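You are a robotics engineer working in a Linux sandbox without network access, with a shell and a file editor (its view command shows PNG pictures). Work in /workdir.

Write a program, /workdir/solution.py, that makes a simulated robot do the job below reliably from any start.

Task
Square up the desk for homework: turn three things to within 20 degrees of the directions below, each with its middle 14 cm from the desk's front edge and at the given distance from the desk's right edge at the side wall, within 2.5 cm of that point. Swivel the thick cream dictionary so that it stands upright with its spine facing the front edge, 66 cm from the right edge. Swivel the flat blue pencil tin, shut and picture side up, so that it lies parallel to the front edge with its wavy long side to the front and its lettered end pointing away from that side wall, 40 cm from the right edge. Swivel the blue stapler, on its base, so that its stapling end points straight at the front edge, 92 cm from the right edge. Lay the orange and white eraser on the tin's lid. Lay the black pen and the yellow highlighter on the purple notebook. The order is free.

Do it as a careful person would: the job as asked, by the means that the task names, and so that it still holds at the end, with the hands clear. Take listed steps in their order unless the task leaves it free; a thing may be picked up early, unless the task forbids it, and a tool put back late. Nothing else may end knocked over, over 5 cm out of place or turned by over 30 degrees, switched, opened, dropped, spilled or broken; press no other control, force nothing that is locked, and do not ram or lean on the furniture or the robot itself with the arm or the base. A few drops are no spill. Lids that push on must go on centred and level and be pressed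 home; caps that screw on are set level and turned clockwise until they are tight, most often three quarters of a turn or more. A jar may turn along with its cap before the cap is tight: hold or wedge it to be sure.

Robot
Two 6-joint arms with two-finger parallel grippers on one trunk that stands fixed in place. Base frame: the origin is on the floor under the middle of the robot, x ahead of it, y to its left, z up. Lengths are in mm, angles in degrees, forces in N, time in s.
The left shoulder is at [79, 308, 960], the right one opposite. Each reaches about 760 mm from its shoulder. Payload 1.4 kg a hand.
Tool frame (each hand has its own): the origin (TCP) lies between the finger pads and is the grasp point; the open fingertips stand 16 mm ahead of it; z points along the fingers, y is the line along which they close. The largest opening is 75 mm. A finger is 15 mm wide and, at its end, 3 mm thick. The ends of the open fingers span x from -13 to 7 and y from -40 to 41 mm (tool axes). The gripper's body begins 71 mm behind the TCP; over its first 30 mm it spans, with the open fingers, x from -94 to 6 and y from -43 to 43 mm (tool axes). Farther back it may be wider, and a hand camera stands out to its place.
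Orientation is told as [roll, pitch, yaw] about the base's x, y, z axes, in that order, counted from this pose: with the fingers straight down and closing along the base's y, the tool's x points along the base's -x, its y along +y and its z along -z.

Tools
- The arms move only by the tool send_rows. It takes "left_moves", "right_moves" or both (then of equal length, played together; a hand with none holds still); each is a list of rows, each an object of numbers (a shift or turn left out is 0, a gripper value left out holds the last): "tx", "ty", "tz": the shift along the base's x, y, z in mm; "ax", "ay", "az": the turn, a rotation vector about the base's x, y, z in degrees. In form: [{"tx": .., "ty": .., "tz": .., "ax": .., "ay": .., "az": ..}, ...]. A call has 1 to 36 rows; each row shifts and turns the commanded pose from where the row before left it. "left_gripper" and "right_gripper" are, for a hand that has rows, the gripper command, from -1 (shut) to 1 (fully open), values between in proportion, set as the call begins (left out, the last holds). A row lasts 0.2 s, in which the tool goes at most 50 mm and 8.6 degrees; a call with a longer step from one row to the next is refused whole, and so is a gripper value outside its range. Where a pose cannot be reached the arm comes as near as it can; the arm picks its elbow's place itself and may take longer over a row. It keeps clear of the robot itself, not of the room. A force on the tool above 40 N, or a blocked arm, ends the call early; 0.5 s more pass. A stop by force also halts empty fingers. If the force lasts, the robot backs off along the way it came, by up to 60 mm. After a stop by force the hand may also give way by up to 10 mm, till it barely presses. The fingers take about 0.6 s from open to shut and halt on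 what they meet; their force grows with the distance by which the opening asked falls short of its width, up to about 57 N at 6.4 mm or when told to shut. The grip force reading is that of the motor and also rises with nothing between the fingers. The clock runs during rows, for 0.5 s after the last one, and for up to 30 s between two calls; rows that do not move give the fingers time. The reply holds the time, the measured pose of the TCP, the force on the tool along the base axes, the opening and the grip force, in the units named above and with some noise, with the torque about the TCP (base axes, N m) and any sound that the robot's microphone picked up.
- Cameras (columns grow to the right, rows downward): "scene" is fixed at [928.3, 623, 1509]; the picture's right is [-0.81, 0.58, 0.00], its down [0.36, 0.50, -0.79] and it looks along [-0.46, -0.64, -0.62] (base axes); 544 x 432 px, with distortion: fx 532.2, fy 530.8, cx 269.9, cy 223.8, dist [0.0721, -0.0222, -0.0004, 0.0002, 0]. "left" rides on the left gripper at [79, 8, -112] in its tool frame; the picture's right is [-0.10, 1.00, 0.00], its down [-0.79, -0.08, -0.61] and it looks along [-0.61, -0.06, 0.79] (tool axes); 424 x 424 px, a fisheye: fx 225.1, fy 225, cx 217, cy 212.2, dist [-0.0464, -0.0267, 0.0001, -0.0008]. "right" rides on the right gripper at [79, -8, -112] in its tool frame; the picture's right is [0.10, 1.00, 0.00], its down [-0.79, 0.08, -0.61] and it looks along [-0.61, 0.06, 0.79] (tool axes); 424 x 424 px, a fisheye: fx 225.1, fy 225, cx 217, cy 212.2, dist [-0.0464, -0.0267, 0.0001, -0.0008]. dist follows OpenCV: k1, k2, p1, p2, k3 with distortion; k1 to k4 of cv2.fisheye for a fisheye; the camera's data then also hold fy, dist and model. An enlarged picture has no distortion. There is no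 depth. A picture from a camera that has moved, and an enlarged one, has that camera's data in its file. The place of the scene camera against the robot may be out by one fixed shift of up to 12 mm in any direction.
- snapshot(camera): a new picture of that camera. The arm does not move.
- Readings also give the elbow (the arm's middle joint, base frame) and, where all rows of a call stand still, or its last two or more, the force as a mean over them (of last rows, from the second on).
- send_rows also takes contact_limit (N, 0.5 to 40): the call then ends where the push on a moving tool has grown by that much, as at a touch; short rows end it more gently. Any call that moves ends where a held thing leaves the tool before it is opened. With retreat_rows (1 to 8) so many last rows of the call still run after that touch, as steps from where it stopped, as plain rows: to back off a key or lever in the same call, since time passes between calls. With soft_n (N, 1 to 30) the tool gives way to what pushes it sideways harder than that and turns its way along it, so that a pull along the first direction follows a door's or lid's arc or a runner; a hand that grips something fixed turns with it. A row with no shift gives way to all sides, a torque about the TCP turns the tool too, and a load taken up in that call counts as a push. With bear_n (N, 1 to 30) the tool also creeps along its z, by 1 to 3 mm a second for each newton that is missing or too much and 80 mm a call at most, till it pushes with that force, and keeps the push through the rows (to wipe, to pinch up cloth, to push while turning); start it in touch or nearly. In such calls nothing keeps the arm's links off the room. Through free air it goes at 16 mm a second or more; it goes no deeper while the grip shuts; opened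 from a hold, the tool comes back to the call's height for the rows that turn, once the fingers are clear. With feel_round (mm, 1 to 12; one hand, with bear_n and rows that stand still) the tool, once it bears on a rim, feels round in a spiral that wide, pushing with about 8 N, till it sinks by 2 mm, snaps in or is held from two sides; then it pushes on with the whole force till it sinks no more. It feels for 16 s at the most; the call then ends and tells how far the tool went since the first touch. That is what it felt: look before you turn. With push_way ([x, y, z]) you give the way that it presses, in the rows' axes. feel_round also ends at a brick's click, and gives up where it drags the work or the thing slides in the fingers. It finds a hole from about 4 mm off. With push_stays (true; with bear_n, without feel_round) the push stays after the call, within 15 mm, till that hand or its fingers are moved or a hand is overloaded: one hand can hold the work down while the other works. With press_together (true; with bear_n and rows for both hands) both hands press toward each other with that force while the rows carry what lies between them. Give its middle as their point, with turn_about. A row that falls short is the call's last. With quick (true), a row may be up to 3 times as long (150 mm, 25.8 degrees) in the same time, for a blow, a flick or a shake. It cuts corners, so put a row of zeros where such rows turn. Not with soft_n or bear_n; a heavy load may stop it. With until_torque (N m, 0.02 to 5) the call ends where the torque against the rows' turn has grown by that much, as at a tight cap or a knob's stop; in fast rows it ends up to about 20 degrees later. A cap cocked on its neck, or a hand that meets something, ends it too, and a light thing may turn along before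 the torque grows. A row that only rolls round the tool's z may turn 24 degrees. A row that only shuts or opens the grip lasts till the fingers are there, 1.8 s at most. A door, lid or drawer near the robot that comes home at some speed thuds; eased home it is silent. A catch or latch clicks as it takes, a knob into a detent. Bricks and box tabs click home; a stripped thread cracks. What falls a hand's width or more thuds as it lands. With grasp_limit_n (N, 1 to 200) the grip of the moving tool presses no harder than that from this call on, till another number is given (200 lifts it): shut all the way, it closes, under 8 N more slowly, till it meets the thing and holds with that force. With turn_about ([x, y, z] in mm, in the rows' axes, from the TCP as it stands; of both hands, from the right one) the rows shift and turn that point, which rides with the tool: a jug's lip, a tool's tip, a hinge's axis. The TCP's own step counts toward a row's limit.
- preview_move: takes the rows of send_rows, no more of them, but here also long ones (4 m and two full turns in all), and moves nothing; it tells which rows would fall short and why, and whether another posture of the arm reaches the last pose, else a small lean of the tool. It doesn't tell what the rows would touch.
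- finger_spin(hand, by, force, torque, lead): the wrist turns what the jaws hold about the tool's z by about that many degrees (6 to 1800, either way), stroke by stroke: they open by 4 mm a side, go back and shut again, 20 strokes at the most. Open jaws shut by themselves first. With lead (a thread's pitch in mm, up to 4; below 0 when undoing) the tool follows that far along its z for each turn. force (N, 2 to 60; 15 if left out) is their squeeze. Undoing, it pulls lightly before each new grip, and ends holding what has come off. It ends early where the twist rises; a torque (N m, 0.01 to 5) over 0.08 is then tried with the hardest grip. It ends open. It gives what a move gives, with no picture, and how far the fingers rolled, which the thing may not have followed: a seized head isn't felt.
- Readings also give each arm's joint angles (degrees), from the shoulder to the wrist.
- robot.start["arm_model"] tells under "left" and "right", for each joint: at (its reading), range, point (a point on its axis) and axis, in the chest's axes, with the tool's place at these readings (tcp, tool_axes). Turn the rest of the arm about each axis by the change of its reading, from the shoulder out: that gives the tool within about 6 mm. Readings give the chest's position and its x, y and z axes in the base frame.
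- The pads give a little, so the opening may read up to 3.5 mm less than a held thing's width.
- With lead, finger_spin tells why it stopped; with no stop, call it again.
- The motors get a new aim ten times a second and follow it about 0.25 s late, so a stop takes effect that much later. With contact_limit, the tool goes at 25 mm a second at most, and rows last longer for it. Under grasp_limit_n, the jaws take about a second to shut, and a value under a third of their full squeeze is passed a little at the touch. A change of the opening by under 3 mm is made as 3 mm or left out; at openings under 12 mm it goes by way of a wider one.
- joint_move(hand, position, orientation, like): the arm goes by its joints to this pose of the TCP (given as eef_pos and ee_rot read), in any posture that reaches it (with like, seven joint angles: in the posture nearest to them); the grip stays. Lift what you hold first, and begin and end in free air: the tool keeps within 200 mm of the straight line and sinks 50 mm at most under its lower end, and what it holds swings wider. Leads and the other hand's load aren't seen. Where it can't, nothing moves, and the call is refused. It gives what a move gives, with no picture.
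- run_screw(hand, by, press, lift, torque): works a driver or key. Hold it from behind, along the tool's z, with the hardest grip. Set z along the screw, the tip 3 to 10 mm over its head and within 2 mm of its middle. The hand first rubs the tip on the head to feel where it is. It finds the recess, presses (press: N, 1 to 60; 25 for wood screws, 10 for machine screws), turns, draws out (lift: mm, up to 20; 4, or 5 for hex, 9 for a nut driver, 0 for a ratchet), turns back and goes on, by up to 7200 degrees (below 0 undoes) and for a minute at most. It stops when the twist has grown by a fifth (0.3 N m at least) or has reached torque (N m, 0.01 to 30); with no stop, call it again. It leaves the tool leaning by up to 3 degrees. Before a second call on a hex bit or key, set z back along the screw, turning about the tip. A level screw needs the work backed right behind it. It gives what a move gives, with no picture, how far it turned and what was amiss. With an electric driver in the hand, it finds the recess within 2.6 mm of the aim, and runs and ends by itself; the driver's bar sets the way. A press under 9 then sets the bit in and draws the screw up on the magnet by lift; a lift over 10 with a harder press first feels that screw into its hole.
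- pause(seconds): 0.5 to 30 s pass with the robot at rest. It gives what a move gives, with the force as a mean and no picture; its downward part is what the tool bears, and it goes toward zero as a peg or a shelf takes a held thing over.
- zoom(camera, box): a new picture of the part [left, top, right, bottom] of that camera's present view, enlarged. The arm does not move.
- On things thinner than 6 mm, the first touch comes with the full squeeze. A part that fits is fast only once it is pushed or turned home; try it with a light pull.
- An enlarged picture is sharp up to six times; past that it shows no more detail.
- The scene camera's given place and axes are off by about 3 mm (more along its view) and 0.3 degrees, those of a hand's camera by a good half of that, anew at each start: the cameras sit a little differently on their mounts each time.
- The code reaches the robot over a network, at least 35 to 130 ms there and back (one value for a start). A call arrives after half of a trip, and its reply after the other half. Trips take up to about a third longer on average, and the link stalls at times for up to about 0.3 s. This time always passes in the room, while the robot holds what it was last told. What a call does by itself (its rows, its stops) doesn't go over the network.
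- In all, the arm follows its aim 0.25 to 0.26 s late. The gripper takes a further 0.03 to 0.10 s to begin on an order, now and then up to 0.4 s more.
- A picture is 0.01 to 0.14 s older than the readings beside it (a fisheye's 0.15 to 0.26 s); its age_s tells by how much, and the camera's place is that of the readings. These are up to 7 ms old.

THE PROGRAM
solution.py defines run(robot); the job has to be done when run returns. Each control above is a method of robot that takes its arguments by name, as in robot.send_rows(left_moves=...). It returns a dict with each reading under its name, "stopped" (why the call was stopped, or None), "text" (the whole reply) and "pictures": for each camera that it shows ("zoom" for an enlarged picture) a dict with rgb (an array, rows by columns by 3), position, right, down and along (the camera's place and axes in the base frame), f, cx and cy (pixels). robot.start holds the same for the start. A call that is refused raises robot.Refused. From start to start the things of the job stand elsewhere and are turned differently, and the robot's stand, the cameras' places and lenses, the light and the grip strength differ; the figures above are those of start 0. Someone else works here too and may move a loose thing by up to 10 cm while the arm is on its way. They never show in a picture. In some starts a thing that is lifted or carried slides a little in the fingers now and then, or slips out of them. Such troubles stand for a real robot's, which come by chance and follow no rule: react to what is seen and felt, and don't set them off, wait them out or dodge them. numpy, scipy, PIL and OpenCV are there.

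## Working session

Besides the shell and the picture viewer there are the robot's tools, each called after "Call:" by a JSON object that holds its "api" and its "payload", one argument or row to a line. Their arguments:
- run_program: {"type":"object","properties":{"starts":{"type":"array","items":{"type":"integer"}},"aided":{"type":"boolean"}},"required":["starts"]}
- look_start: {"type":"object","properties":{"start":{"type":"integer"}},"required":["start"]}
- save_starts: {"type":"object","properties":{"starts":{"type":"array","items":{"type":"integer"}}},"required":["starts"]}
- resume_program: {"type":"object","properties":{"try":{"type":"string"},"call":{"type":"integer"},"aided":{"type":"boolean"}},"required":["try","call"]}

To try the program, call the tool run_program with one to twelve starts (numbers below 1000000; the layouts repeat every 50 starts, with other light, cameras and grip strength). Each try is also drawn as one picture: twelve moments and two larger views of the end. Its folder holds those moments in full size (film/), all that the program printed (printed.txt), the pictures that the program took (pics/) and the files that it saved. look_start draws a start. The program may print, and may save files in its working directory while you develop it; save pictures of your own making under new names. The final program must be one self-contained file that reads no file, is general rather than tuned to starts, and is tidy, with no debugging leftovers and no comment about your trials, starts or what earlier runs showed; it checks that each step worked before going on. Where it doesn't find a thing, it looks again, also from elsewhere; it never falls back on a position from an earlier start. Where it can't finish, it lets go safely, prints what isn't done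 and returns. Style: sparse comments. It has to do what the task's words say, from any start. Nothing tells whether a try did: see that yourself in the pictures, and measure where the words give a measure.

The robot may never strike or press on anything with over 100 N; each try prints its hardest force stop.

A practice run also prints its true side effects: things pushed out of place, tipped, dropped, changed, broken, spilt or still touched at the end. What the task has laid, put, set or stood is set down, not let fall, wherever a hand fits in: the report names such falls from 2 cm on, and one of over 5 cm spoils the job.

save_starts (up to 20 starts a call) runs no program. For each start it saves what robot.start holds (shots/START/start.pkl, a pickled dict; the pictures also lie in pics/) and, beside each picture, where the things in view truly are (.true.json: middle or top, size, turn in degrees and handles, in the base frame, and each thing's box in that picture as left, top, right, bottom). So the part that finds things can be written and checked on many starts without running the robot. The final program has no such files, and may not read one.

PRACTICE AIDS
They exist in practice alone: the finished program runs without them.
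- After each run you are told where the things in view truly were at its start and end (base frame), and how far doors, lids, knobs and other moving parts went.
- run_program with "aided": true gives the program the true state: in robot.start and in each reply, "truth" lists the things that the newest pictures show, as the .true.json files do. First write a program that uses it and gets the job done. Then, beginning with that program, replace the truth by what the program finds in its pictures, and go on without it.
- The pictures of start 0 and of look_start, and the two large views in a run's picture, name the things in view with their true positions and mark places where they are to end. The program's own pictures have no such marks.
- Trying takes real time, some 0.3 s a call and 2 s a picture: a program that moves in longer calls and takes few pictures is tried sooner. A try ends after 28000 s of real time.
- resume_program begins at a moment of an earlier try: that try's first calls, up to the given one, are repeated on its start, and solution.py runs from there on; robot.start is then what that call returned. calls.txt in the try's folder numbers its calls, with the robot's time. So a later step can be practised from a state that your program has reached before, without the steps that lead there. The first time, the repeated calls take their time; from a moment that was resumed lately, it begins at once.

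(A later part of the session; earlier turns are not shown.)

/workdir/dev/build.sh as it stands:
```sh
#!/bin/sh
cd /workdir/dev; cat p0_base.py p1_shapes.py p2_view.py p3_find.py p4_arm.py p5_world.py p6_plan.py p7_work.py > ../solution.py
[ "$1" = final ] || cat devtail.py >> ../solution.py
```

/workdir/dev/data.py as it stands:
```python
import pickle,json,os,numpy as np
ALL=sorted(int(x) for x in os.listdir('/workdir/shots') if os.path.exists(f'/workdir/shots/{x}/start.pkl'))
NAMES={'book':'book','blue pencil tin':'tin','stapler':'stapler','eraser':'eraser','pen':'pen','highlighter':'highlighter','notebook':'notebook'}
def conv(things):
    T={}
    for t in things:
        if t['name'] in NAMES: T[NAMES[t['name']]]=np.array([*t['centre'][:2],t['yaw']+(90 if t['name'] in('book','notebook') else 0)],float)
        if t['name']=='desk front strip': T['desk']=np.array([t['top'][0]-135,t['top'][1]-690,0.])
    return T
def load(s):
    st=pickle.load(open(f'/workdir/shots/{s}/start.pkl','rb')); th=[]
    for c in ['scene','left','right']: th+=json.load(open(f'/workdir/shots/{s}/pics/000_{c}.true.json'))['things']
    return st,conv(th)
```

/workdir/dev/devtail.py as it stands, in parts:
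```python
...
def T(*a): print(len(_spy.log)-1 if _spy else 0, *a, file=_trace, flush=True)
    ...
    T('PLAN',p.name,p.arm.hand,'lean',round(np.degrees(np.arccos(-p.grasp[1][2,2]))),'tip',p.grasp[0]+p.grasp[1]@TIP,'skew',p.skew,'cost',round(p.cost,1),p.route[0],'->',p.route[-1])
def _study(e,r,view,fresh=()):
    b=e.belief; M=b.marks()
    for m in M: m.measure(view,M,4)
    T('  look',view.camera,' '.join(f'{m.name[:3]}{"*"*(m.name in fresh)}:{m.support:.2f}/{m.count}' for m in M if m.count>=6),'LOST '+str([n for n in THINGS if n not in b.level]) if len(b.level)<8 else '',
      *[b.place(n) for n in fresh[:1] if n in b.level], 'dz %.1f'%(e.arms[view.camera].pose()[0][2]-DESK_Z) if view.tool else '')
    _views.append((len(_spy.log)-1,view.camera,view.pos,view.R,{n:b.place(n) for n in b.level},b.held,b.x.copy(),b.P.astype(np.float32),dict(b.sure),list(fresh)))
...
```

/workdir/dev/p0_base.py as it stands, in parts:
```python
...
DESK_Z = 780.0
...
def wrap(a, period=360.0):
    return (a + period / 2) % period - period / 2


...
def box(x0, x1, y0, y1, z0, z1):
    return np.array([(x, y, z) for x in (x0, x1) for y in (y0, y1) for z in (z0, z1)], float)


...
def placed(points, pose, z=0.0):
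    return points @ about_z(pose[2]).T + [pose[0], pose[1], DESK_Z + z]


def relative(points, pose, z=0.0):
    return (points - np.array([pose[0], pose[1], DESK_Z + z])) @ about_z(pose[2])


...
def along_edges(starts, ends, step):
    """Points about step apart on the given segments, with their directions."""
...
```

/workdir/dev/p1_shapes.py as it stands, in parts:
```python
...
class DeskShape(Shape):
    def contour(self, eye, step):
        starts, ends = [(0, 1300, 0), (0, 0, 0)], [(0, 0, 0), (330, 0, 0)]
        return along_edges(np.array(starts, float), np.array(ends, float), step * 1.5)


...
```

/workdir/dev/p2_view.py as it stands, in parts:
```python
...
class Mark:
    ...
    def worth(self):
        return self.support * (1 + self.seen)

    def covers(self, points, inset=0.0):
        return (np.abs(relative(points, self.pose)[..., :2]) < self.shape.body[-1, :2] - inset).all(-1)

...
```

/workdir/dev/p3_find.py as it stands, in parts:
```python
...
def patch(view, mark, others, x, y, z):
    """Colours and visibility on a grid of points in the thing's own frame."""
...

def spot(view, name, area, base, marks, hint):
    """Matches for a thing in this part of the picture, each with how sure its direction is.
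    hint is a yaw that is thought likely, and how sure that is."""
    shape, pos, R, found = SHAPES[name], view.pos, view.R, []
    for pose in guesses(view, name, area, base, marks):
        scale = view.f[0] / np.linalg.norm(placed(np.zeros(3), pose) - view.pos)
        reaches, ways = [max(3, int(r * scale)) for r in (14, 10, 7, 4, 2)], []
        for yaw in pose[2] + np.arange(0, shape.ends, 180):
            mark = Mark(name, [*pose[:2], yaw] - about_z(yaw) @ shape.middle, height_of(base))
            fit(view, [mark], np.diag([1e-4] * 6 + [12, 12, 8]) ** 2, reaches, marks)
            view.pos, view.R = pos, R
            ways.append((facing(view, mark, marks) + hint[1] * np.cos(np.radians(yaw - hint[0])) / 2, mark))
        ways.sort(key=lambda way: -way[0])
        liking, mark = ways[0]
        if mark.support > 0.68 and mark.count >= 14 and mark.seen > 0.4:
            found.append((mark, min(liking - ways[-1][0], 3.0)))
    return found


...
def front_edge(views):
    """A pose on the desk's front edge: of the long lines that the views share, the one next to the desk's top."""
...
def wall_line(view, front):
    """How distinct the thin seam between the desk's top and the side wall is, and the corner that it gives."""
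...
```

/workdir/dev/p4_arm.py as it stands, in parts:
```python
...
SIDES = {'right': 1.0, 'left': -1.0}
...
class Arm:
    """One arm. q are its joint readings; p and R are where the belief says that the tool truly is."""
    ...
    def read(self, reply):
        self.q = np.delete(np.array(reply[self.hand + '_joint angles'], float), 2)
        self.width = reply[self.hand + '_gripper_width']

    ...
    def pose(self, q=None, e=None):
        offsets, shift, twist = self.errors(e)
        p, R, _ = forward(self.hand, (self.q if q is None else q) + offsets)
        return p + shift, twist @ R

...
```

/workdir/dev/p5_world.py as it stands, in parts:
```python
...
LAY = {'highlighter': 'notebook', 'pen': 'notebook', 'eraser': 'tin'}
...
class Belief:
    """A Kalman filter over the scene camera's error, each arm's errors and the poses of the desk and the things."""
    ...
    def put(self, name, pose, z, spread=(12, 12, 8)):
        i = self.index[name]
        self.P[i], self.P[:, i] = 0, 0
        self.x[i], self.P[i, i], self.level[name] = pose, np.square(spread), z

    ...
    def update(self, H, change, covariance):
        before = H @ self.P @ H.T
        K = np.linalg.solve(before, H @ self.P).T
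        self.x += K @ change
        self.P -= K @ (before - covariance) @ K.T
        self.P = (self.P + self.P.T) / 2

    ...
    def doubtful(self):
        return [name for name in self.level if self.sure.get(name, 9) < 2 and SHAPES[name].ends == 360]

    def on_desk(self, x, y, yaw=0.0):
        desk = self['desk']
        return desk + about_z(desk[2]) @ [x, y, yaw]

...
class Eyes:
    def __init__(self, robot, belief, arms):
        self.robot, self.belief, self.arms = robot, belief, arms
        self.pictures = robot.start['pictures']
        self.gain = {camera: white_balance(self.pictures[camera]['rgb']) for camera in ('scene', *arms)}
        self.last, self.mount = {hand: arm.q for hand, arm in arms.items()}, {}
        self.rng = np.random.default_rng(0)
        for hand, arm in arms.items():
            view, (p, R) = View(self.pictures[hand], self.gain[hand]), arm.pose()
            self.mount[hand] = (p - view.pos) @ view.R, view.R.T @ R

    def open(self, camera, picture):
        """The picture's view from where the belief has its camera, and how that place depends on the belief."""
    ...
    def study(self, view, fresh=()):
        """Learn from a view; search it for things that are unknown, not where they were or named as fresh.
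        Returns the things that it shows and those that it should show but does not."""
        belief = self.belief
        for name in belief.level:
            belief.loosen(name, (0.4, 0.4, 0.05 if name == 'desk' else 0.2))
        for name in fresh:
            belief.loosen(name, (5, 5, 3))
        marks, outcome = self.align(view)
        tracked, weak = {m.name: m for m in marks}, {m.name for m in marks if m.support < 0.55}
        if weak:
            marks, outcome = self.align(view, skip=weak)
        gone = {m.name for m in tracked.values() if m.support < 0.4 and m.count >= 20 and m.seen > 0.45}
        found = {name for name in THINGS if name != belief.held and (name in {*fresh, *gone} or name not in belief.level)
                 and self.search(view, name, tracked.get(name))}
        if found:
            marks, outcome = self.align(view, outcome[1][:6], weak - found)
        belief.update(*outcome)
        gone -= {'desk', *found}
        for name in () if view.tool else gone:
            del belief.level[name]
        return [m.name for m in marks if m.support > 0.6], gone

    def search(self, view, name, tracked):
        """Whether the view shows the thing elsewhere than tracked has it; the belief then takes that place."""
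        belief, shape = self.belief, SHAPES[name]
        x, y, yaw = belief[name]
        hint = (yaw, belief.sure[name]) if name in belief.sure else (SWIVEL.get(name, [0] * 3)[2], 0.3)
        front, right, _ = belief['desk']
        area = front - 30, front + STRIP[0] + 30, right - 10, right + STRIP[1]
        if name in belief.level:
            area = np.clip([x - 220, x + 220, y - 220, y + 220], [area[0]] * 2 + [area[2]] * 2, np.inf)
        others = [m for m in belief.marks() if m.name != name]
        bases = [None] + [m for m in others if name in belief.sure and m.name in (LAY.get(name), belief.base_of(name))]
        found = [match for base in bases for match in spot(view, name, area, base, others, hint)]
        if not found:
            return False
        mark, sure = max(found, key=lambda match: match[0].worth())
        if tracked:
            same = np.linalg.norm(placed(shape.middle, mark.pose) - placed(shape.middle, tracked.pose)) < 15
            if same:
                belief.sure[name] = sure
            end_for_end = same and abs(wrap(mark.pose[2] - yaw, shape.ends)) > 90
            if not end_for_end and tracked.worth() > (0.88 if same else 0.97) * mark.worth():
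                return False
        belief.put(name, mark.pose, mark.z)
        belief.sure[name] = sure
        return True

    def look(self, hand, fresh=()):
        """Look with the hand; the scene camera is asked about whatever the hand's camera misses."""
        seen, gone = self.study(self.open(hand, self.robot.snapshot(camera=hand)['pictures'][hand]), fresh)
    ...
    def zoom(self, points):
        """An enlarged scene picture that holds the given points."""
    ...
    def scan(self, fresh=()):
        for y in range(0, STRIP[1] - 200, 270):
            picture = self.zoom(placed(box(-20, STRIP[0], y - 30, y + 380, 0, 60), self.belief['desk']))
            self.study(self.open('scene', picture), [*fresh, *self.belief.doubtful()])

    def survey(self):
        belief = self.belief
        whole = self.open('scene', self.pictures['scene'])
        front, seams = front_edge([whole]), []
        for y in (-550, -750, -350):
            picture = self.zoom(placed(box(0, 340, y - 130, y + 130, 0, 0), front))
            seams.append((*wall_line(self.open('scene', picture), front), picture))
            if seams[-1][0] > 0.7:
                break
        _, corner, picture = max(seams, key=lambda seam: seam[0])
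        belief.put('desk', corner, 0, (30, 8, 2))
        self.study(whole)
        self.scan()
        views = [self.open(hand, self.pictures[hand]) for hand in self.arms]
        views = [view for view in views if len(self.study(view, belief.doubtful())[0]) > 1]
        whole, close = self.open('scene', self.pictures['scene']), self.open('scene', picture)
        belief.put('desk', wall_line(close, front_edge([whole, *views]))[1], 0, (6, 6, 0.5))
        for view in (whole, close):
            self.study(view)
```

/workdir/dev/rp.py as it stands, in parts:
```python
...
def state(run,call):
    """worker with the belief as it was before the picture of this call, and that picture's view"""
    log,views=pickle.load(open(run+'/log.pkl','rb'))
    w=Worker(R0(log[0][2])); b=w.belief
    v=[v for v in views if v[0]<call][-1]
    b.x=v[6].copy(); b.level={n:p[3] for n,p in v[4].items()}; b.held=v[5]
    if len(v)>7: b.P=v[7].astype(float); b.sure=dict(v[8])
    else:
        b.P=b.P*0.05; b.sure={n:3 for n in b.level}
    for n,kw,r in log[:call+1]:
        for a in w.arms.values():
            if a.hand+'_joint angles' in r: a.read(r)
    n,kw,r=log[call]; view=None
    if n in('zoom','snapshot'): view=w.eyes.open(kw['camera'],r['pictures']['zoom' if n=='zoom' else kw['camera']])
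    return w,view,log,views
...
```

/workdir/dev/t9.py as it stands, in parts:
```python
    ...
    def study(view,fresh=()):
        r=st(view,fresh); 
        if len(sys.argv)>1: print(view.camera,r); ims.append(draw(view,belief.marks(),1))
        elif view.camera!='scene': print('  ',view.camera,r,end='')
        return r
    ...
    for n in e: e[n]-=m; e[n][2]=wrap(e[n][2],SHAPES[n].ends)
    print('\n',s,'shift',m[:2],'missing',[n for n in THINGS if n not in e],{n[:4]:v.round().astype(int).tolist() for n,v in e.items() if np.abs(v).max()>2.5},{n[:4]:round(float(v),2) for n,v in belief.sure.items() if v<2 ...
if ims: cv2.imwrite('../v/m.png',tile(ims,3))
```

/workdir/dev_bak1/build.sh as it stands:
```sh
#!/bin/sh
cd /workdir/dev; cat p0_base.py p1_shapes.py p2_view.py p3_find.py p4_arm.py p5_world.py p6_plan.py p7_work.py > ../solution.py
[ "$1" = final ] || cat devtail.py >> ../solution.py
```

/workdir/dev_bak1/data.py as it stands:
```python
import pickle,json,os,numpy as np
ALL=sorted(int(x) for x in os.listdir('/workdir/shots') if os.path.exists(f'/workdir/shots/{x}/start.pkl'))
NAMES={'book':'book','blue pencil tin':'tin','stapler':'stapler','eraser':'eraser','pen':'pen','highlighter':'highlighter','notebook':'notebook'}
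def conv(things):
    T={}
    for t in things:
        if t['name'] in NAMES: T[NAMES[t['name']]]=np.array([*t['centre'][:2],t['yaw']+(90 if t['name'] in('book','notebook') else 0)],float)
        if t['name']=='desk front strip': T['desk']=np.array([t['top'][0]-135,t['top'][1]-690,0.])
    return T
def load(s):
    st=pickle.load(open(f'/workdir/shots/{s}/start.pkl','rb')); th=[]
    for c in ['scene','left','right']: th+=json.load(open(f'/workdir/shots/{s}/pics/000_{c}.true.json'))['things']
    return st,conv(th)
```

View /workdir/v/m.png

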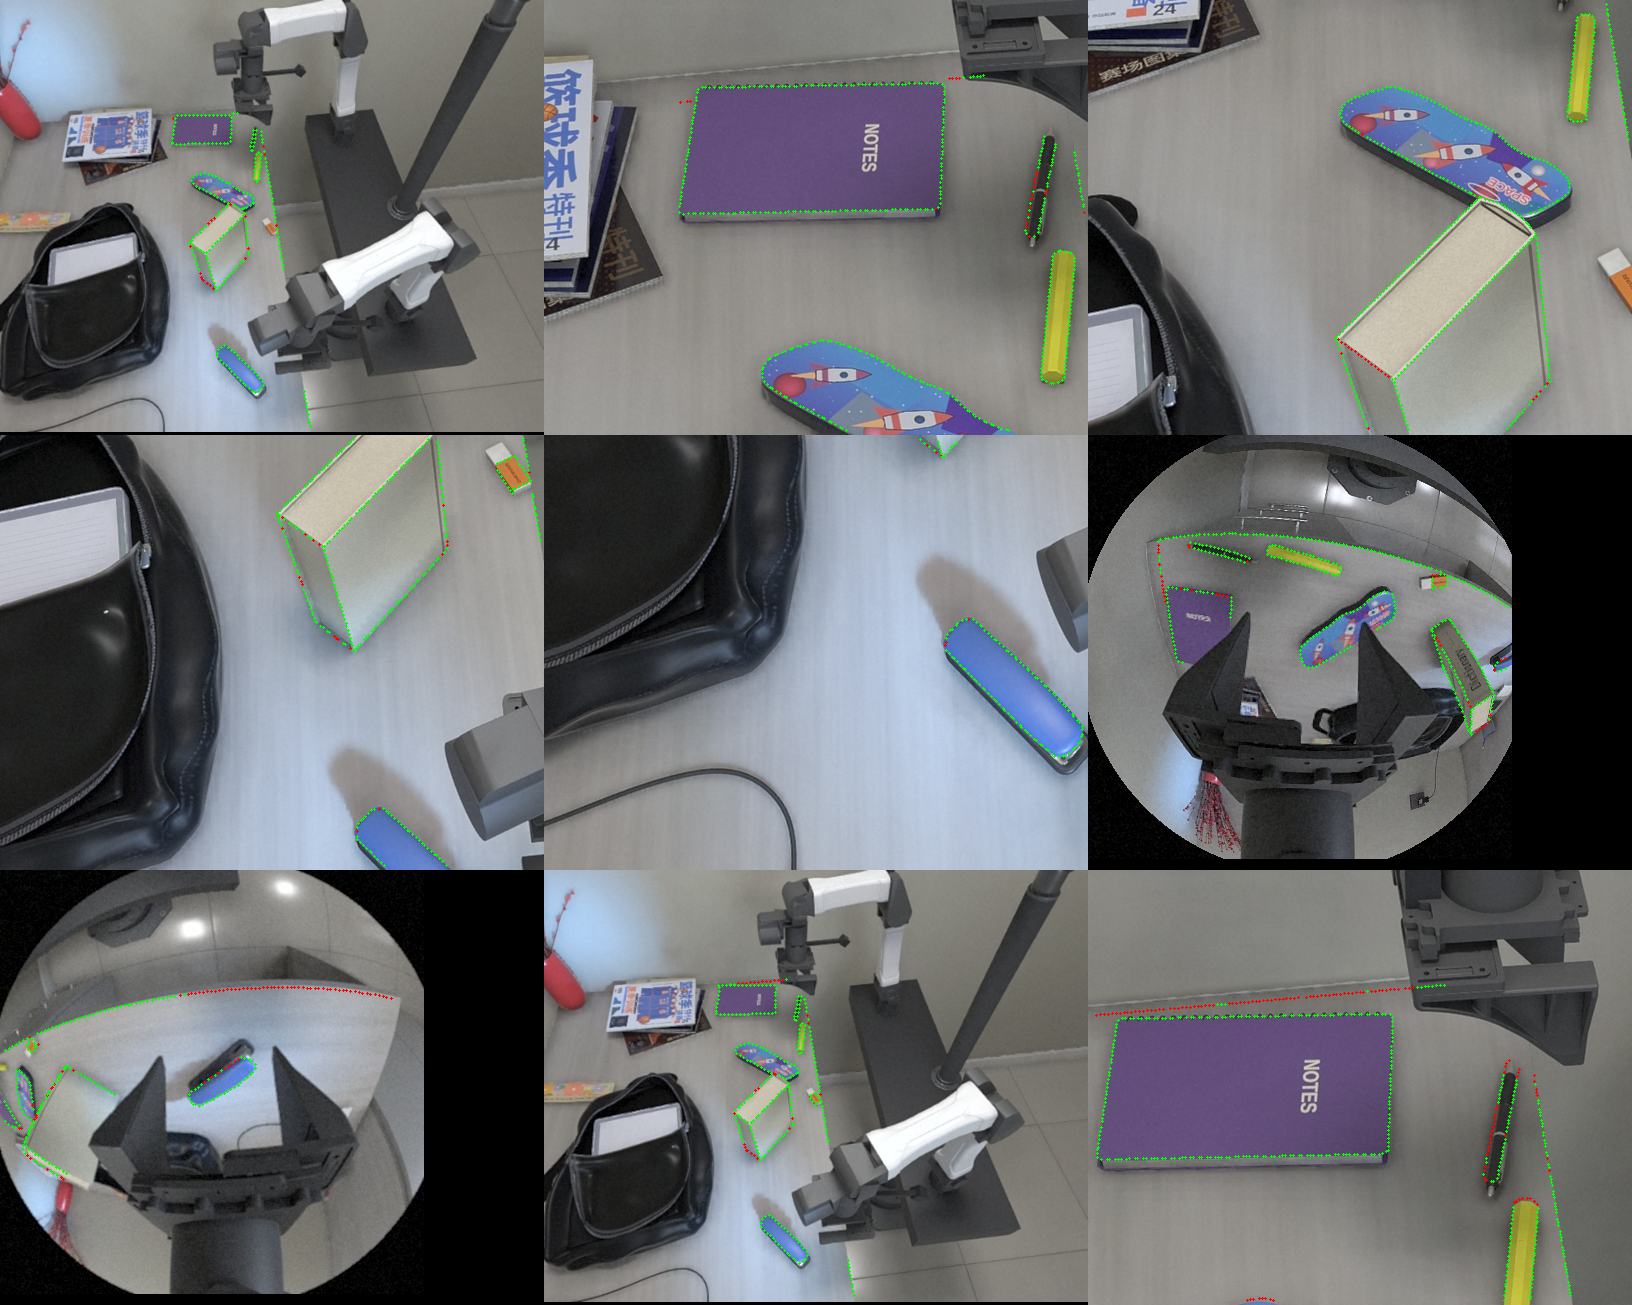

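```bash
cd /workdir/dev; cat > t16.py <<'E'
from vis import *
import vis,glob,sys
class Replay:
    def __init__(s,log): s.log=log; s.start=log[0][2]; s.k=0
    def __getattr__(s,name):
        def call(**kw):
            s.k+=1; assert s.log[s.k][0]==name; return s.log[s.k][2]
        return call
for s in map(int,sys.argv[1:]):
    d=f'../runs/007_start{s}'; _,T=load(s); print('truth',T['desk'])
    robot=Replay(pickle.load(open(d+'/log.pkl','rb')))
    belief=Belief(); arms={h:Arm(robot,h,belief) for h in SIDES}; eyes=Eyes(robot,belief,arms)
    st=eyes.study; wl=vis.wall_line
    def study(view,fresh=()):
        r=st(view,fresh); print(view.camera,belief['desk'],belief['scene'],'desk' in r[0]); return r
    def w2(*a):
        r=wl(*a); print('wall',r); return r
    vis.wall_line=w2; eyes.study=study; eyes.survey(); vis.wall_line=wl
E
python3 t16.py 101 6
```

```text
truth [ 320. -600.    0.]
wall (np.float64(0.9998061124943505), array([ 312.8, -591. ,    0. ]))
scene [ 317.1 -578.3    0.1] [ 0.7 -4.   6.3 -0.2  0.1  0. ] True
scene [ 315.9 -573.4    0.1] [ 1.  -9.8  6.  -0.   0.1  0. ] True
scene [ 315.7 -573.3    0.1] [  1.6 -10.    7.4   0.    0.1   0. ] True
scene [ 315.6 -573.7    0.1] [ 1.7 -9.5  6.  -0.   0.1  0. ] True
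scene [ 315.6 -573.9    0.1] [ 1.8 -9.2  4.9 -0.1  0.2  0. ] False
right [ 315.9 -572.5    0.1] [ 2.4 -7.2  4.4 -0.1  0.2  0. ] False
left [ 316.6 -571.6    0. ] [ 4.2 -6.2  4.7 -0.1  0.2 -0. ] False
wall (np.float64(0.9996737348354929), array([ 314. , -607.3,    0.5]))
scene [ 317.8 -594.9    0.1] [ 2.9 -8.5  4.7 -0.1  0.2 -0. ] True
scene [ 317.8 -594.7    0.1] [ 2.7 -8.8  4.8 -0.1  0.1 -0. ] False
truth [ 370. -550.    0.]
wall (np.float64(1.0), array([ 368., -557.,    0.]))
scene [ 372.7 -554.9    0.2] [-2.7  0.3 -3.7 -0.  -0.1  0. ] True
scene [ 373.2 -555.1    0.2] [-2.5  0.3 -4.9 -0.  -0.1  0. ] True
scene [ 373.1 -555.3    0.2] [-2.7  0.9 -4.7 -0.1 -0.1  0. ] True
scene [ 374.  -555.7    0.1] [-4.7  1.2 -2.3 -0.1 -0.2  0. ] True
scene [ 374.1 -555.9    0.1] [-4.9  0.9 -1.7 -0.1 -0.3  0. ] True
right [ 373.7 -554.1    0.1] [-5.5  2.1 -1.6 -0.1 -0.3 -0. ] False
left [ 373.6 -552.9    0.1] [-5.5  2.8 -1.6 -0.1 -0.3 -0.1] False
wall (np.float64(1.0), array([ 372., -554.,    0.]))
scene [ 372.7 -552.6    0. ] [-6.   2.5 -1.6 -0.1 -0.3 -0.1] True
scene [ 373.4 -552.7    0.1] [-6.1  2.4 -1.9 -0.1 -0.3 -0.1] True
```

```bash
cd /workdir/dev; cat > ed.py <<'E'
def sub(f,a,b):
    s=open(f).read(); assert s.count(a)==1,(f,a,s.count(a)); open(f,'w').write(s.replace(a,b))
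def between(f,a,b,new):
    s=open(f).read(); i=s.index(a); j=s.index(b,i) if b else len(s); open(f,'w').write(s[:i]+new+s[j:])
E
python3 - <<'E'
from ed import *
sub('p1_shapes.py','''        starts, ends = [(0, 1300, 0), (0, 0, 0)], [(0, 0, 0), (330, 0, 0)]
        return along_edges(np.array(starts, float), np.array(ends, float), step * 1.5)''','''        return along_edges(np.array([[0.0, 1300, 0]]), np.zeros((1, 3)), step * 1.5)''')
between('p5_world.py','    def survey(',None,'''    def place_corner(self):
        """Slide the desk's corner along the front edge to where the scene camera saw the wall."""
        belief, view = self.belief, self.open('scene', self.pictures['scene'])
        ray = view.R @ self.seam
        point = view.pos + ray * (DESK_Z - view.pos[2]) / ray[2]
        belief.x[belief.index['desk']] = belief.on_desk(0, relative(point, belief['desk'])[1])

    def survey(self):
        belief = self.belief
        whole = self.open('scene', self.pictures['scene'])
        front, seams = front_edge([whole]), []
        for y in (-550, -750, -350):
            picture = self.zoom(placed(box(0, 340, y - 130, y + 130, 0, 0), front))
            seams.append(wall_line(self.open('scene', picture), front))
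            if seams[-1][0] > 0.7:
                break
        _, corner = max(seams, key=lambda seam: seam[0])
        self.seam = (placed(np.array([170.0, 0, 0]), corner) - whole.pos) @ whole.R
        belief.put('desk', corner, 0, (30, 1, 2))
        self.study(whole)
        self.scan()
        views = [self.open(hand, self.pictures[hand]) for hand in self.arms]
        views = [view for view in views if len(self.study(view, belief.doubtful())[0]) > 1]
        front = front_edge([self.open('scene', self.pictures['scene']), *views])
        if abs(relative(placed(np.zeros(3), front), belief['desk'])[0]) > 12:
            belief.put('desk', front, 0, (6, 1, 0.5))
            self.place_corner()
            self.scan()
''')
sub('p5_world.py',"        belief.update(*outcome)\n","        belief.update(*outcome)\n        self.place_corner()\n")
sub('p5_world.py',"        self.rng = np.random.default_rng(0)\n","        self.rng, self.seam = np.random.default_rng(0), None\n")
sub('t9.py',"print('  ',view.camera,r,end='')","print('  ',view.camera,len(r[0]),end='')")
sub('t9.py',"if np.abs(v).max()>2.5}","if np.abs(v).max()>2.5 or n=='desk'}")
sub('rp.py',"    for n,kw,r in log[:call+1]:","""    wv=w.eyes.open('scene',w.eyes.pictures['scene']); w.eyes.seam=(placed(np.array([170.0,0,0]),b['desk'])-wv.pos)@wv.R
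    for n,kw,r in log[:call+1]:""")
E
python3 t9.py
```

```text
   right 5   left 5
 10 shift [ 5.6 -1. ] missing [] {'desk': [2, -3, 0], 'book': [-3, 0, 2], 'tin': [-1, -3, 0], 'stap': [-1, -3, 0]} {'book': 2.0, 'eras': 0.5}
   right 7   left 5
 101 shift [-3.2 -0.1] missing [] {'desk': [0, 2, 0], 'note': [-1, 3, 0], 'pen': [0, -6, -1], 'eras': [-1, 0, -3]} {}
   right 6   left 5
 107 shift [ 2.9 -6.2] missing [] {'desk': [1, -1, 0], 'book': [-10, 6, -151], 'note': [1, 4, 0], 'pen': [1, -4, 1]} {'book': 0.11}
   right 5   left 5
 116 shift [0.3 4.3] missing [] {'desk': [1, 0, 0], 'note': [0, 5, 0], 'pen': [2, -11, 1]} {}
   right 5   left 6
 13 shift [-4.6 -3. ] missing [] {'desk': [-2, 0, -1], 'book': [5, -1, -1], 'stap': [8, -2, 0], 'eras': [3, 1, -1]} {}
   right 6   left 5
 17 shift [-0.1 -6.7] missing [] {'desk': [0, 1, 0], 'stap': [7, 3, -2], 'pen': [-3, 4, 0]} {'stap': 0.96}
   right 6   left 4
 19 shift [-5.4 -5.7] missing [] {'desk': [-2, 1, -1], 'stap': [4, -1, -1], 'book': [3, 0, 0], 'eras': [3, -1, -3]} {'eras': 1.13}
   right 5   left 5
 3 shift [-1.8 10.1] missing [] {'desk': [2, -4, 0], 'note': [0, 4, 0], 'pen': [92, 293, 75]} {}
   right 6   left 4
 56 shift [3.1 0. ] missing [] {'desk': [1, 2, 0]} {}
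   right 6   left 4
 6 shift [ 2.4 -4.5] missing [] {'desk': [1, 1, 0], 'stap': [-2, 3, 0]} {}
```

```bash
cd /workdir/dev; python3 t9.py 3; cp ../v/m.png ../v/m2.png; python3 t9.py 107
```

```text
scene (['desk', 'book', 'notebook', 'stapler', 'highlighter', 'pen'], set())
scene (['desk', 'book', 'notebook', 'highlighter'], set())
scene (['desk', 'book', 'notebook', 'highlighter', 'tin', 'eraser'], set())
scene (['desk', 'book', 'stapler', 'tin', 'eraser'], set())
scene (['desk', 'book', 'stapler', 'tin', 'eraser'], set())
right (['notebook', 'stapler', 'highlighter', 'tin', 'eraser'], set())
left (['notebook', 'stapler', 'highlighter', 'tin', 'eraser'], set())

 3 shift [-1.8 10.1] missing [] {'desk': [2, -4, 0], 'note': [0, 4, 0], 'pen': [92, 293, 75]} {}
scene (['desk', 'book', 'notebook', 'tin', 'stapler', 'highlighter', 'pen'], set())
scene (['desk', 'notebook', 'tin', 'highlighter', 'pen'], set())
scene (['desk', 'book', 'notebook', 'tin', 'highlighter', 'pen'], set())
scene (['desk', 'book', 'notebook', 'tin', 'stapler', 'highlighter', 'pen'], set())
scene (['desk', 'book', 'tin', 'stapler', 'highlighter'], set())
right (['book', 'notebook', 'tin', 'highlighter', 'pen', 'eraser'], set())
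left (['notebook', 'tin', 'stapler', 'highlighter', 'eraser'], set())

 107 shift [ 2.9 -6.2] missing [] {'desk': [1, -1, 0], 'book': [-10, 6, -151], 'note': [1, 4, 0], 'pen': [1, -4, 1]} {'book': 0.11}
```

View /workdir/v/m2.png

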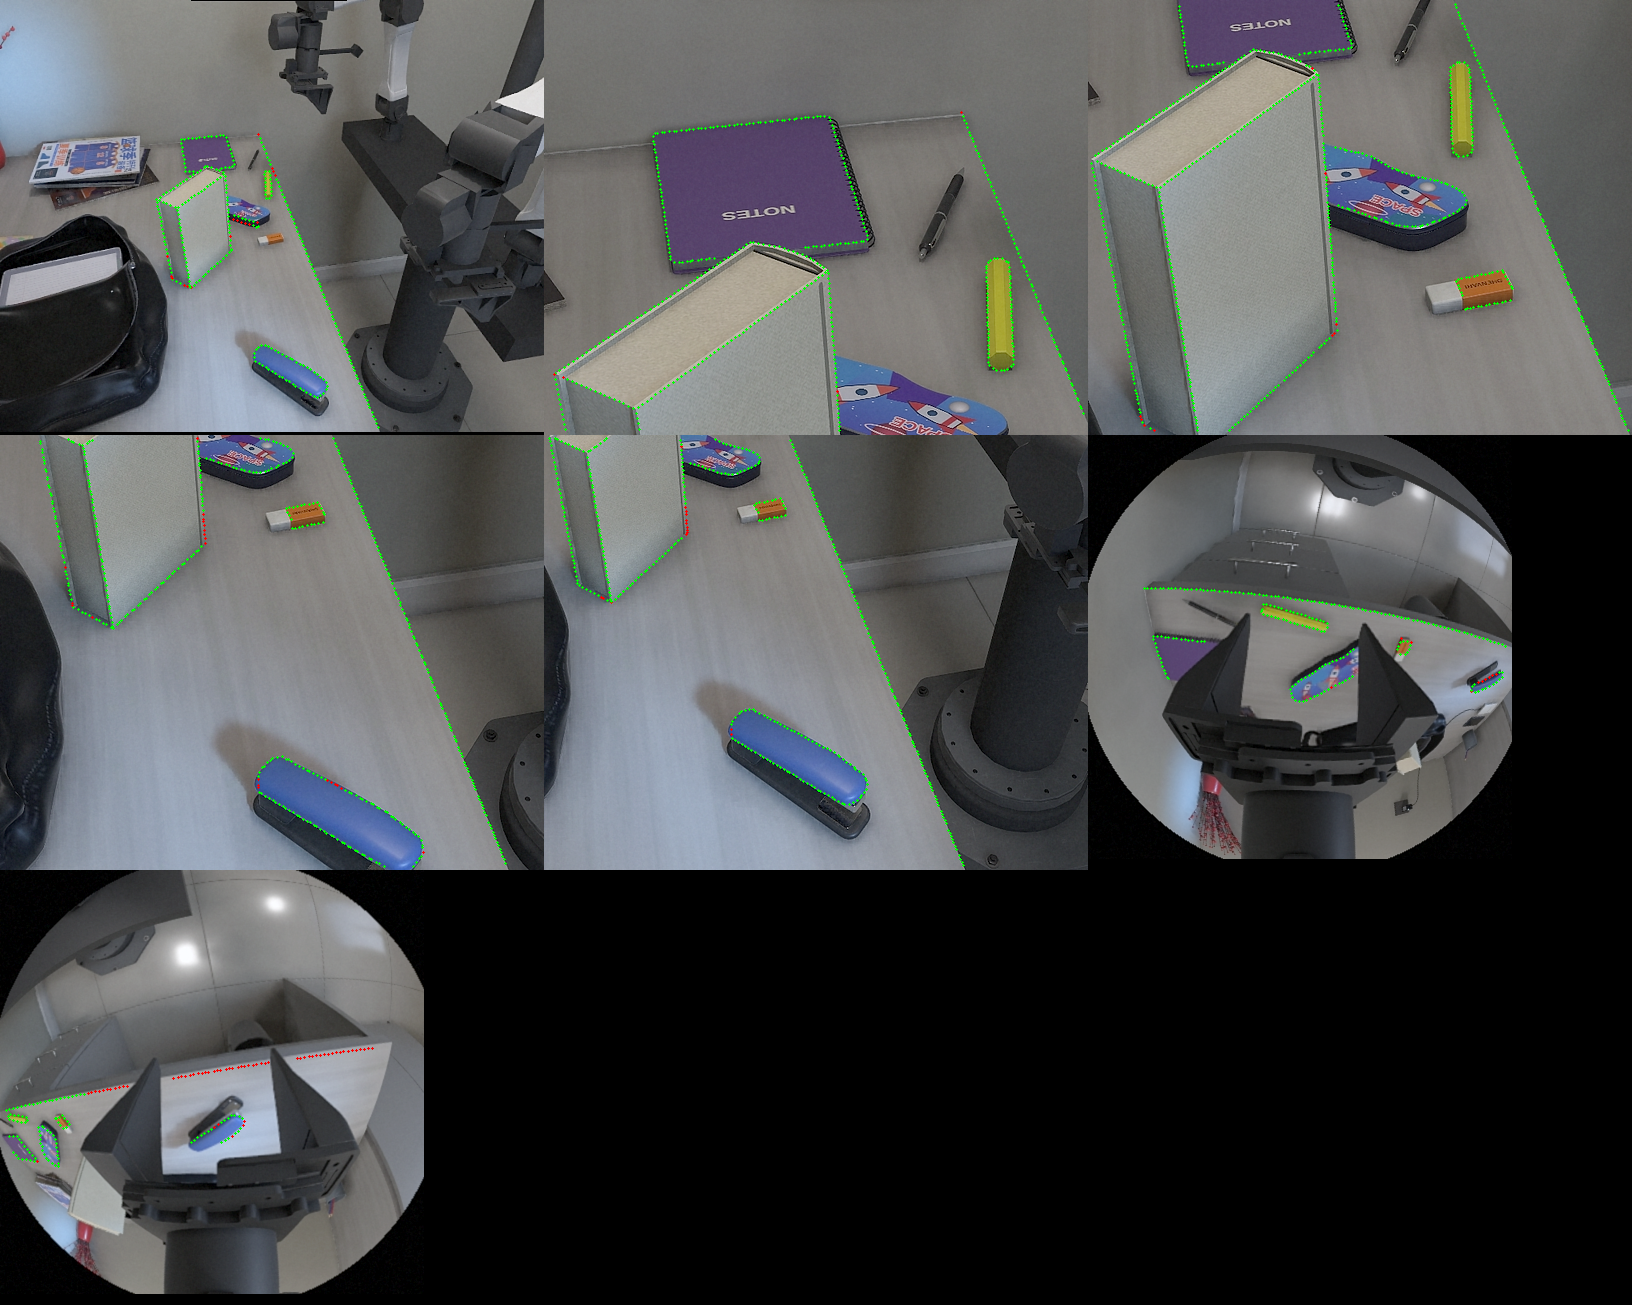

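View /workdir/v/m.png

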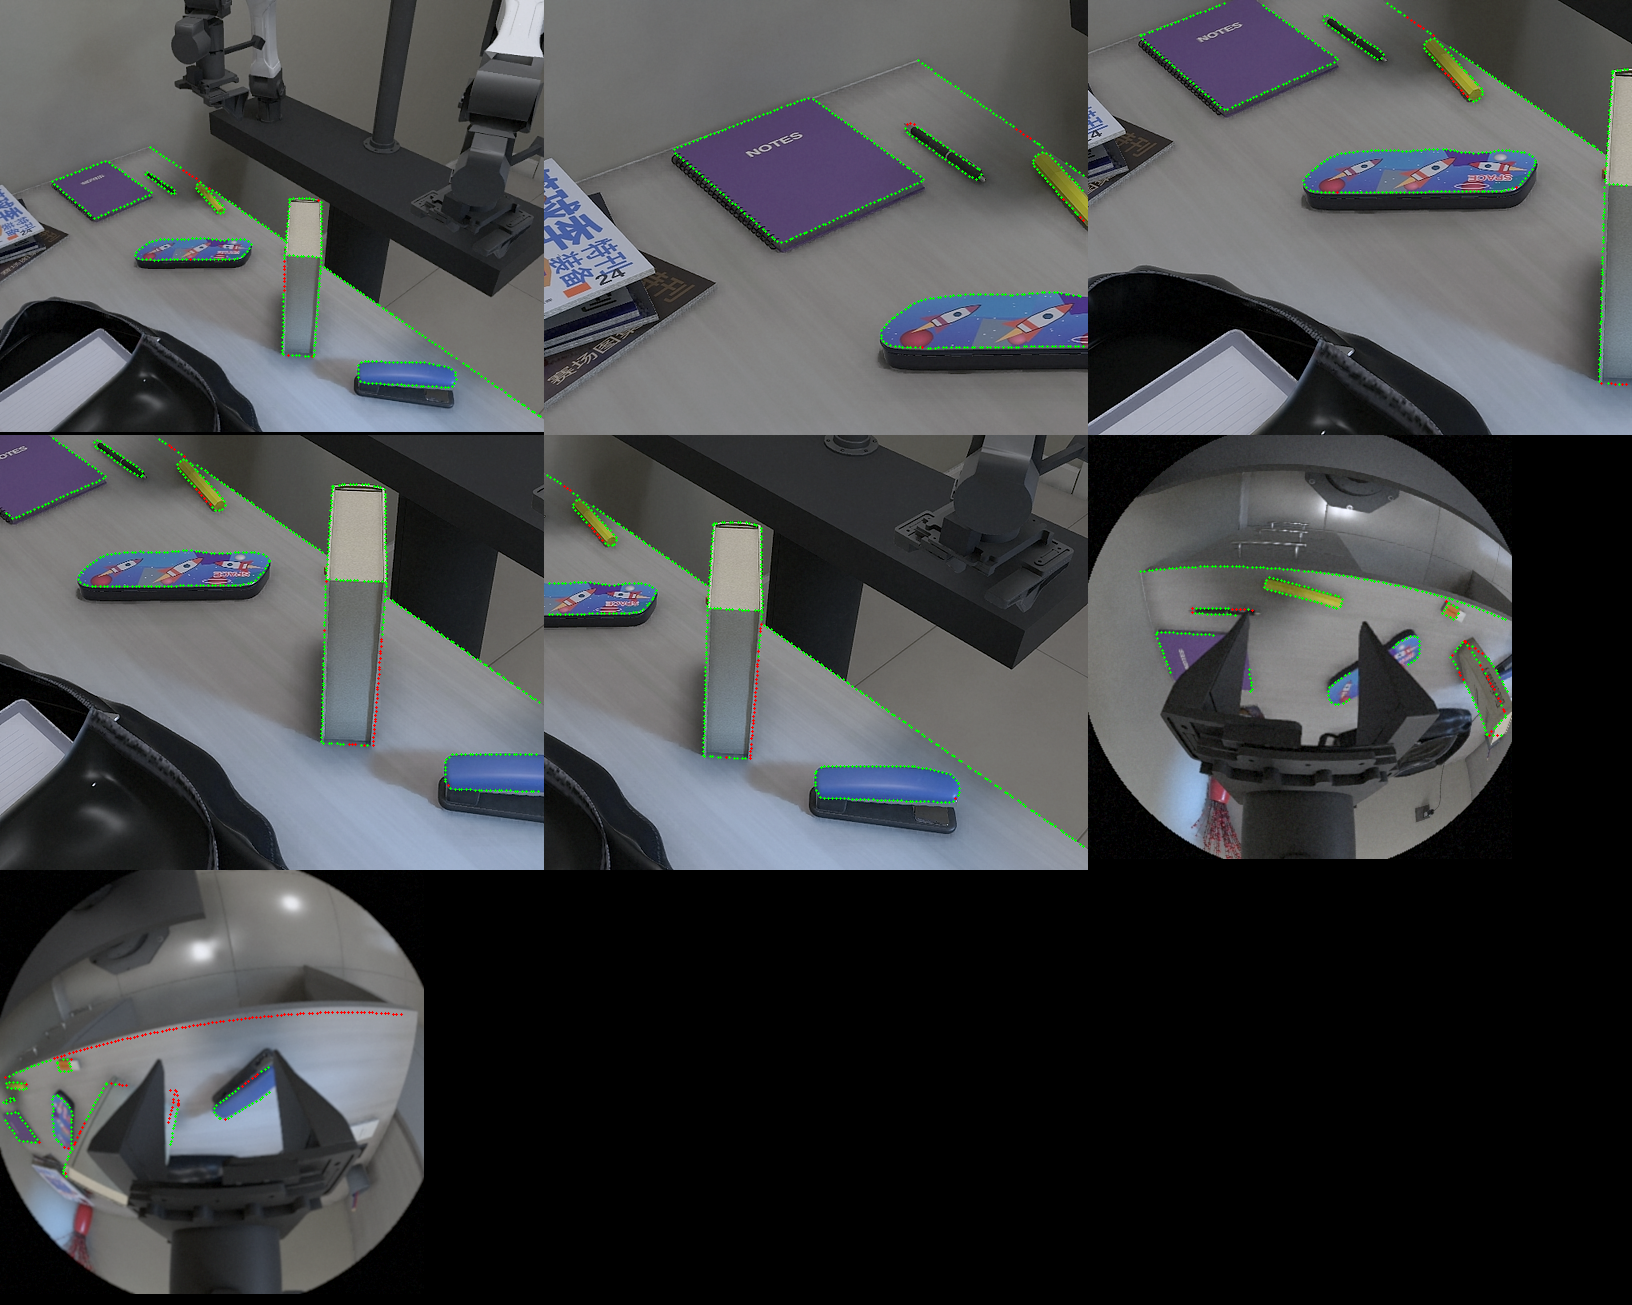

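```bash
cd /workdir/dev; python3 - <<'E'
from ed import *
sub('p3_find.py','''def spot(''','''def lies_free(view, mark, others):
    """Whether a dark streak has the same ground on both sides, unlike the dark side of another thing."""
    sides = [patch(view, mark, others, np.linspace(-50, 50, 15), [y], [5]) for y in (-13, 13)]
    tints = [np.median((rgb / (rgb.mean(1, keepdims=True) + 12))[ok], axis=0) for rgb, ok in sides if ok.sum() > 3]
    return len(tints) == 2 and np.abs(tints[0] - tints[1]).max() < 0.12


def spot(''')
sub('p3_find.py',"if mark.support > 0.68 and mark.count >= 14 and mark.seen > 0.4:","if mark.support > 0.68 and mark.count >= 14 and mark.seen > 0.4 and (name != 'pen' or lies_free(view, mark, marks)):")
sub('p5_world.py',"tracked.worth() > (0.88 if same else 0.97) * mark.worth()","tracked.worth() > 0.85 * mark.worth()")
sub('p5_world.py','''        belief.put(name, mark.pose, mark.z)
        belief.sure[name] = sure
''','''        belief.put(name, mark.pose, mark.z)
        belief.sure[name] = sure
        for other in others:
            if name not in LAY and other.name in LAY and not other.z and mark.covers(placed(np.zeros(3), other.pose)):
                del belief.level[other.name]
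''')
E
python3 t9.py
```

```text
   right 5   left 5
 10 shift [ 5.6 -1. ] missing [] {'desk': [2, -3, 0], 'book': [-3, 0, 2], 'tin': [-1, -3, 0], 'stap': [-1, -3, 0]} {'book': 2.0, 'eras': 0.5}
   right 7   left 5
 101 shift [-3.2 -0.1] missing [] {'desk': [0, 2, 0], 'note': [-1, 3, 0], 'pen': [0, -6, -1], 'eras': [-1, 0, -3]} {}
   right 6   left 5
 107 shift [ 2.9 -6.2] missing [] {'desk': [1, -1, 0], 'book': [-10, 6, -151], 'note': [1, 4, 0], 'pen': [1, -4, 1]} {'book': 0.11}
   right 5   left 5
 116 shift [0.3 4.3] missing [] {'desk': [1, 0, 0], 'note': [0, 5, 0], 'pen': [2, -11, 1]} {}
   right 5   left 6
 13 shift [-4.6 -3. ] missing [] {'desk': [-2, 0, -1], 'book': [5, -1, -1], 'stap': [8, -2, 0], 'eras': [3, 1, -1]} {}
   right 6   left 5
 17 shift [-0.1 -6.7] missing [] {'desk': [0, 1, 0], 'stap': [7, 3, -2], 'pen': [-3, 4, 0]} {'stap': 0.96}
   right 6   left 4
 19 shift [-5.4 -5.7] missing [] {'desk': [-2, 1, -1], 'stap': [4, -1, -1], 'book': [3, 0, 0], 'eras': [3, -1, -3]} {'eras': 1.13}
   right 6   left 6
 3 shift [-1.8  9.6] missing [] {'desk': [2, -4, 0], 'note': [0, 4, 0], 'stap': [-2, -3, 0], 'pen': [3, 7, 1]} {}
   right 6   left 4
 56 shift [3.1 0. ] missing [] {'desk': [1, 2, 0]} {}
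   right 6   left 4
 6 shift [ 2.4 -4.5] missing [] {'desk': [1, 1, 0], 'stap': [-2, 3, 0]} {}
```

```bash
cd /workdir/dev; cat > t17.py <<'E'
from vis import *
import vis,glob,sys
class Replay:
    def __init__(s,log): s.log=log; s.start=log[0][2]; s.k=0
    def __getattr__(s,name):
        def call(**kw):
            s.k+=1; assert s.log[s.k][0]==name; return s.log[s.k][2]
        return call
s=int(sys.argv[1]); N=sys.argv[2]
d=f'../runs/007_start{s}'; _,T=load(s); print('truth',T[N])
robot=Replay(pickle.load(open(d+'/log.pkl','rb')))
belief=Belief(); arms={h:Arm(robot,h,belief) for h in SIDES}; eyes=Eyes(robot,belief,arms)
se=eyes.search; sp=vis.spot
def search(view,name,tr):
    if name==N: print(view.camera,'tracked',tr and (tr.pose,round(tr.support,2),round(tr.seen,2),tr.count),belief.sure.get(N))
    r=se(view,name,tr)
    if name==N: print('  ->',r,belief[N],belief.sure.get(N))
    return r
def spot(view,name,*a):
    r=sp(view,name,*a)
    if name==N: print('  found',[(m.pose,round(m.support,2),round(m.seen,2),m.count,round(s,2)) for m,s in r])
    return r
vis.spot=spot; eyes.search=search; eyes.survey()
E
python3 t17.py 107 book | sed 's/np.float[0-9]*//g'
```

```text
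truth [460. 240.  45.]
scene tracked None None
  found [(array([466.9, 230.3,  44.4]), 0.82, (1.0), 105, (0.21)), (array([442.9, 206.6,  44.4]), 0.74, (1.0), 102, (1.31))]
  -> True [466.9 230.3  44.4] 0.21213203435596428
scene tracked None 0.21213203435596428
  found []
  -> False [466.1 229.7  44.4] 0.21213203435596428
scene tracked (array([465.4, 230. ,  45. ]), 0.95, (0.46), 95) 0.21213203435596428
  found [(array([464.8, 229.4,  45. ]), 0.97, (0.46), 95, (0.21)), (array([488.9, 253.8,  45.4]), 0.73, (0.46), 98, (0.21)), (array([441.3, 205.8,  44.4]), 0.75, (0.46), 91, (0.21))]
  -> False [465.8 229.4  44.5] 0.21212277366997684
scene tracked (array([464.9, 229.3,  45. ]), 0.83, (1.0), 171) 0.21212277366997684
  found [(array([465. , 229.5,  45.1]), 0.82, (1.0), 171, (0.81)), (array([473.3, 237.8,  45. ]), 0.75, (1.0), 172, (1.31)), (array([443.2, 207.5,  44.6]), 0.74, (1.0), 166, (1.11))]
  -> False [465.4 230.   45. ] 0.8108927065432465
scene tracked (array([465.1, 229.5,  45. ]), 0.84, (1.0), 155) 0.8108927065432465
  found [(array([465.1, 229.6,  45.1]), 0.83, (1.0), 155, (1.08)), (array([441.2, 205.6,  44.6]), 0.74, (1.0), 150, (2.41))]
  -> False [464.9 229.3  45. ] 1.0788277233384207
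right tracked (array([460.3, 232.1,  45.4]), 0.91, (0.86), 86) 1.0788277233384207
  found [(array([452.5, 239.8, 254.4]), 0.68, (0.83), 79, (0.11))]
  -> True [452.5 239.8 254.4] 0.10692898651505733
left tracked (array([452.8, 239.5, 254.4]), 0.56, (0.39), 61) 0.10692898651505733
  found []
  -> False [452.2 238.  254.2] 0.10692898651505733
```

```bash
cd /workdir/dev; python3 - <<'E'
from ed import *
between('p5_world.py','        if tracked:\n','        belief.put(name, mark.pose, mark.z)','''        if tracked and tracked.worth() > 0.85 * mark.worth():
            apart = np.linalg.norm(placed(shape.middle, mark.pose) - placed(shape.middle, tracked.pose))
            if apart > 15 or abs(wrap(mark.pose[2] - yaw, 180)) > 12 or mark.worth() < 0.85 * tracked.worth():
                return False
            belief.sure[name] = sure
            if abs(wrap(mark.pose[2] - yaw, shape.ends)) < 90:
                return False
''')
sub('devtail.py',"def _study(e,r,view,fresh=()):","def _study(e,r,view,fresh=()):\n    if r[1]: T('  GONE',r[1])")
E
python3 t9.py | grep shift; ./build.sh
```

```text
 10 shift [ 5.6 -1. ] missing [] {'desk': [2, -3, 0], 'book': [-3, 0, 2], 'tin': [-1, -3, 0], 'stap': [-1, -3, 0]} {'book': 2.0, 'eras': 0.5}
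 101 shift [-3.2 -0.1] missing [] {'desk': [0, 2, 0], 'note': [-1, 3, 0], 'pen': [0, -6, -1], 'eras': [-1, 0, -3]} {}
 107 shift [ 2.6 -6.3] missing [] {'desk': [1, -1, 0], 'book': [-6, 0, 2], 'note': [1, 4, 0], 'pen': [1, -4, 1]} {'book': 1.08}
 116 shift [0.3 4.3] missing [] {'desk': [1, 0, 0], 'note': [0, 5, 0], 'pen': [2, -11, 1]} {}
 13 shift [-4.6 -3. ] missing [] {'desk': [-2, 0, -1], 'book': [5, -1, -1], 'stap': [8, -2, 0], 'eras': [3, 1, -1]} {}
 17 shift [-0.1 -6.7] missing [] {'desk': [0, 1, 0], 'stap': [7, 3, -2], 'pen': [-3, 4, 0]} {'stap': 0.96}
 19 shift [-5.4 -5.7] missing [] {'desk': [-2, 1, -1], 'stap': [4, -1, -1], 'book': [3, 0, 0], 'eras': [3, -1, -3]} {'eras': 1.13}
 3 shift [-1.8  9.6] missing [] {'desk': [2, -4, 0], 'note': [0, 4, 0], 'stap': [-2, -3, 0], 'pen': [3, 7, 1]} {}
 56 shift [3.1 0. ] missing [] {'desk': [1, 2, 0]} {}
 6 shift [ 2.4 -4.5] missing [] {'desk': [1, 1, 0], 'stap': [-2, 3, 0]} {}
```

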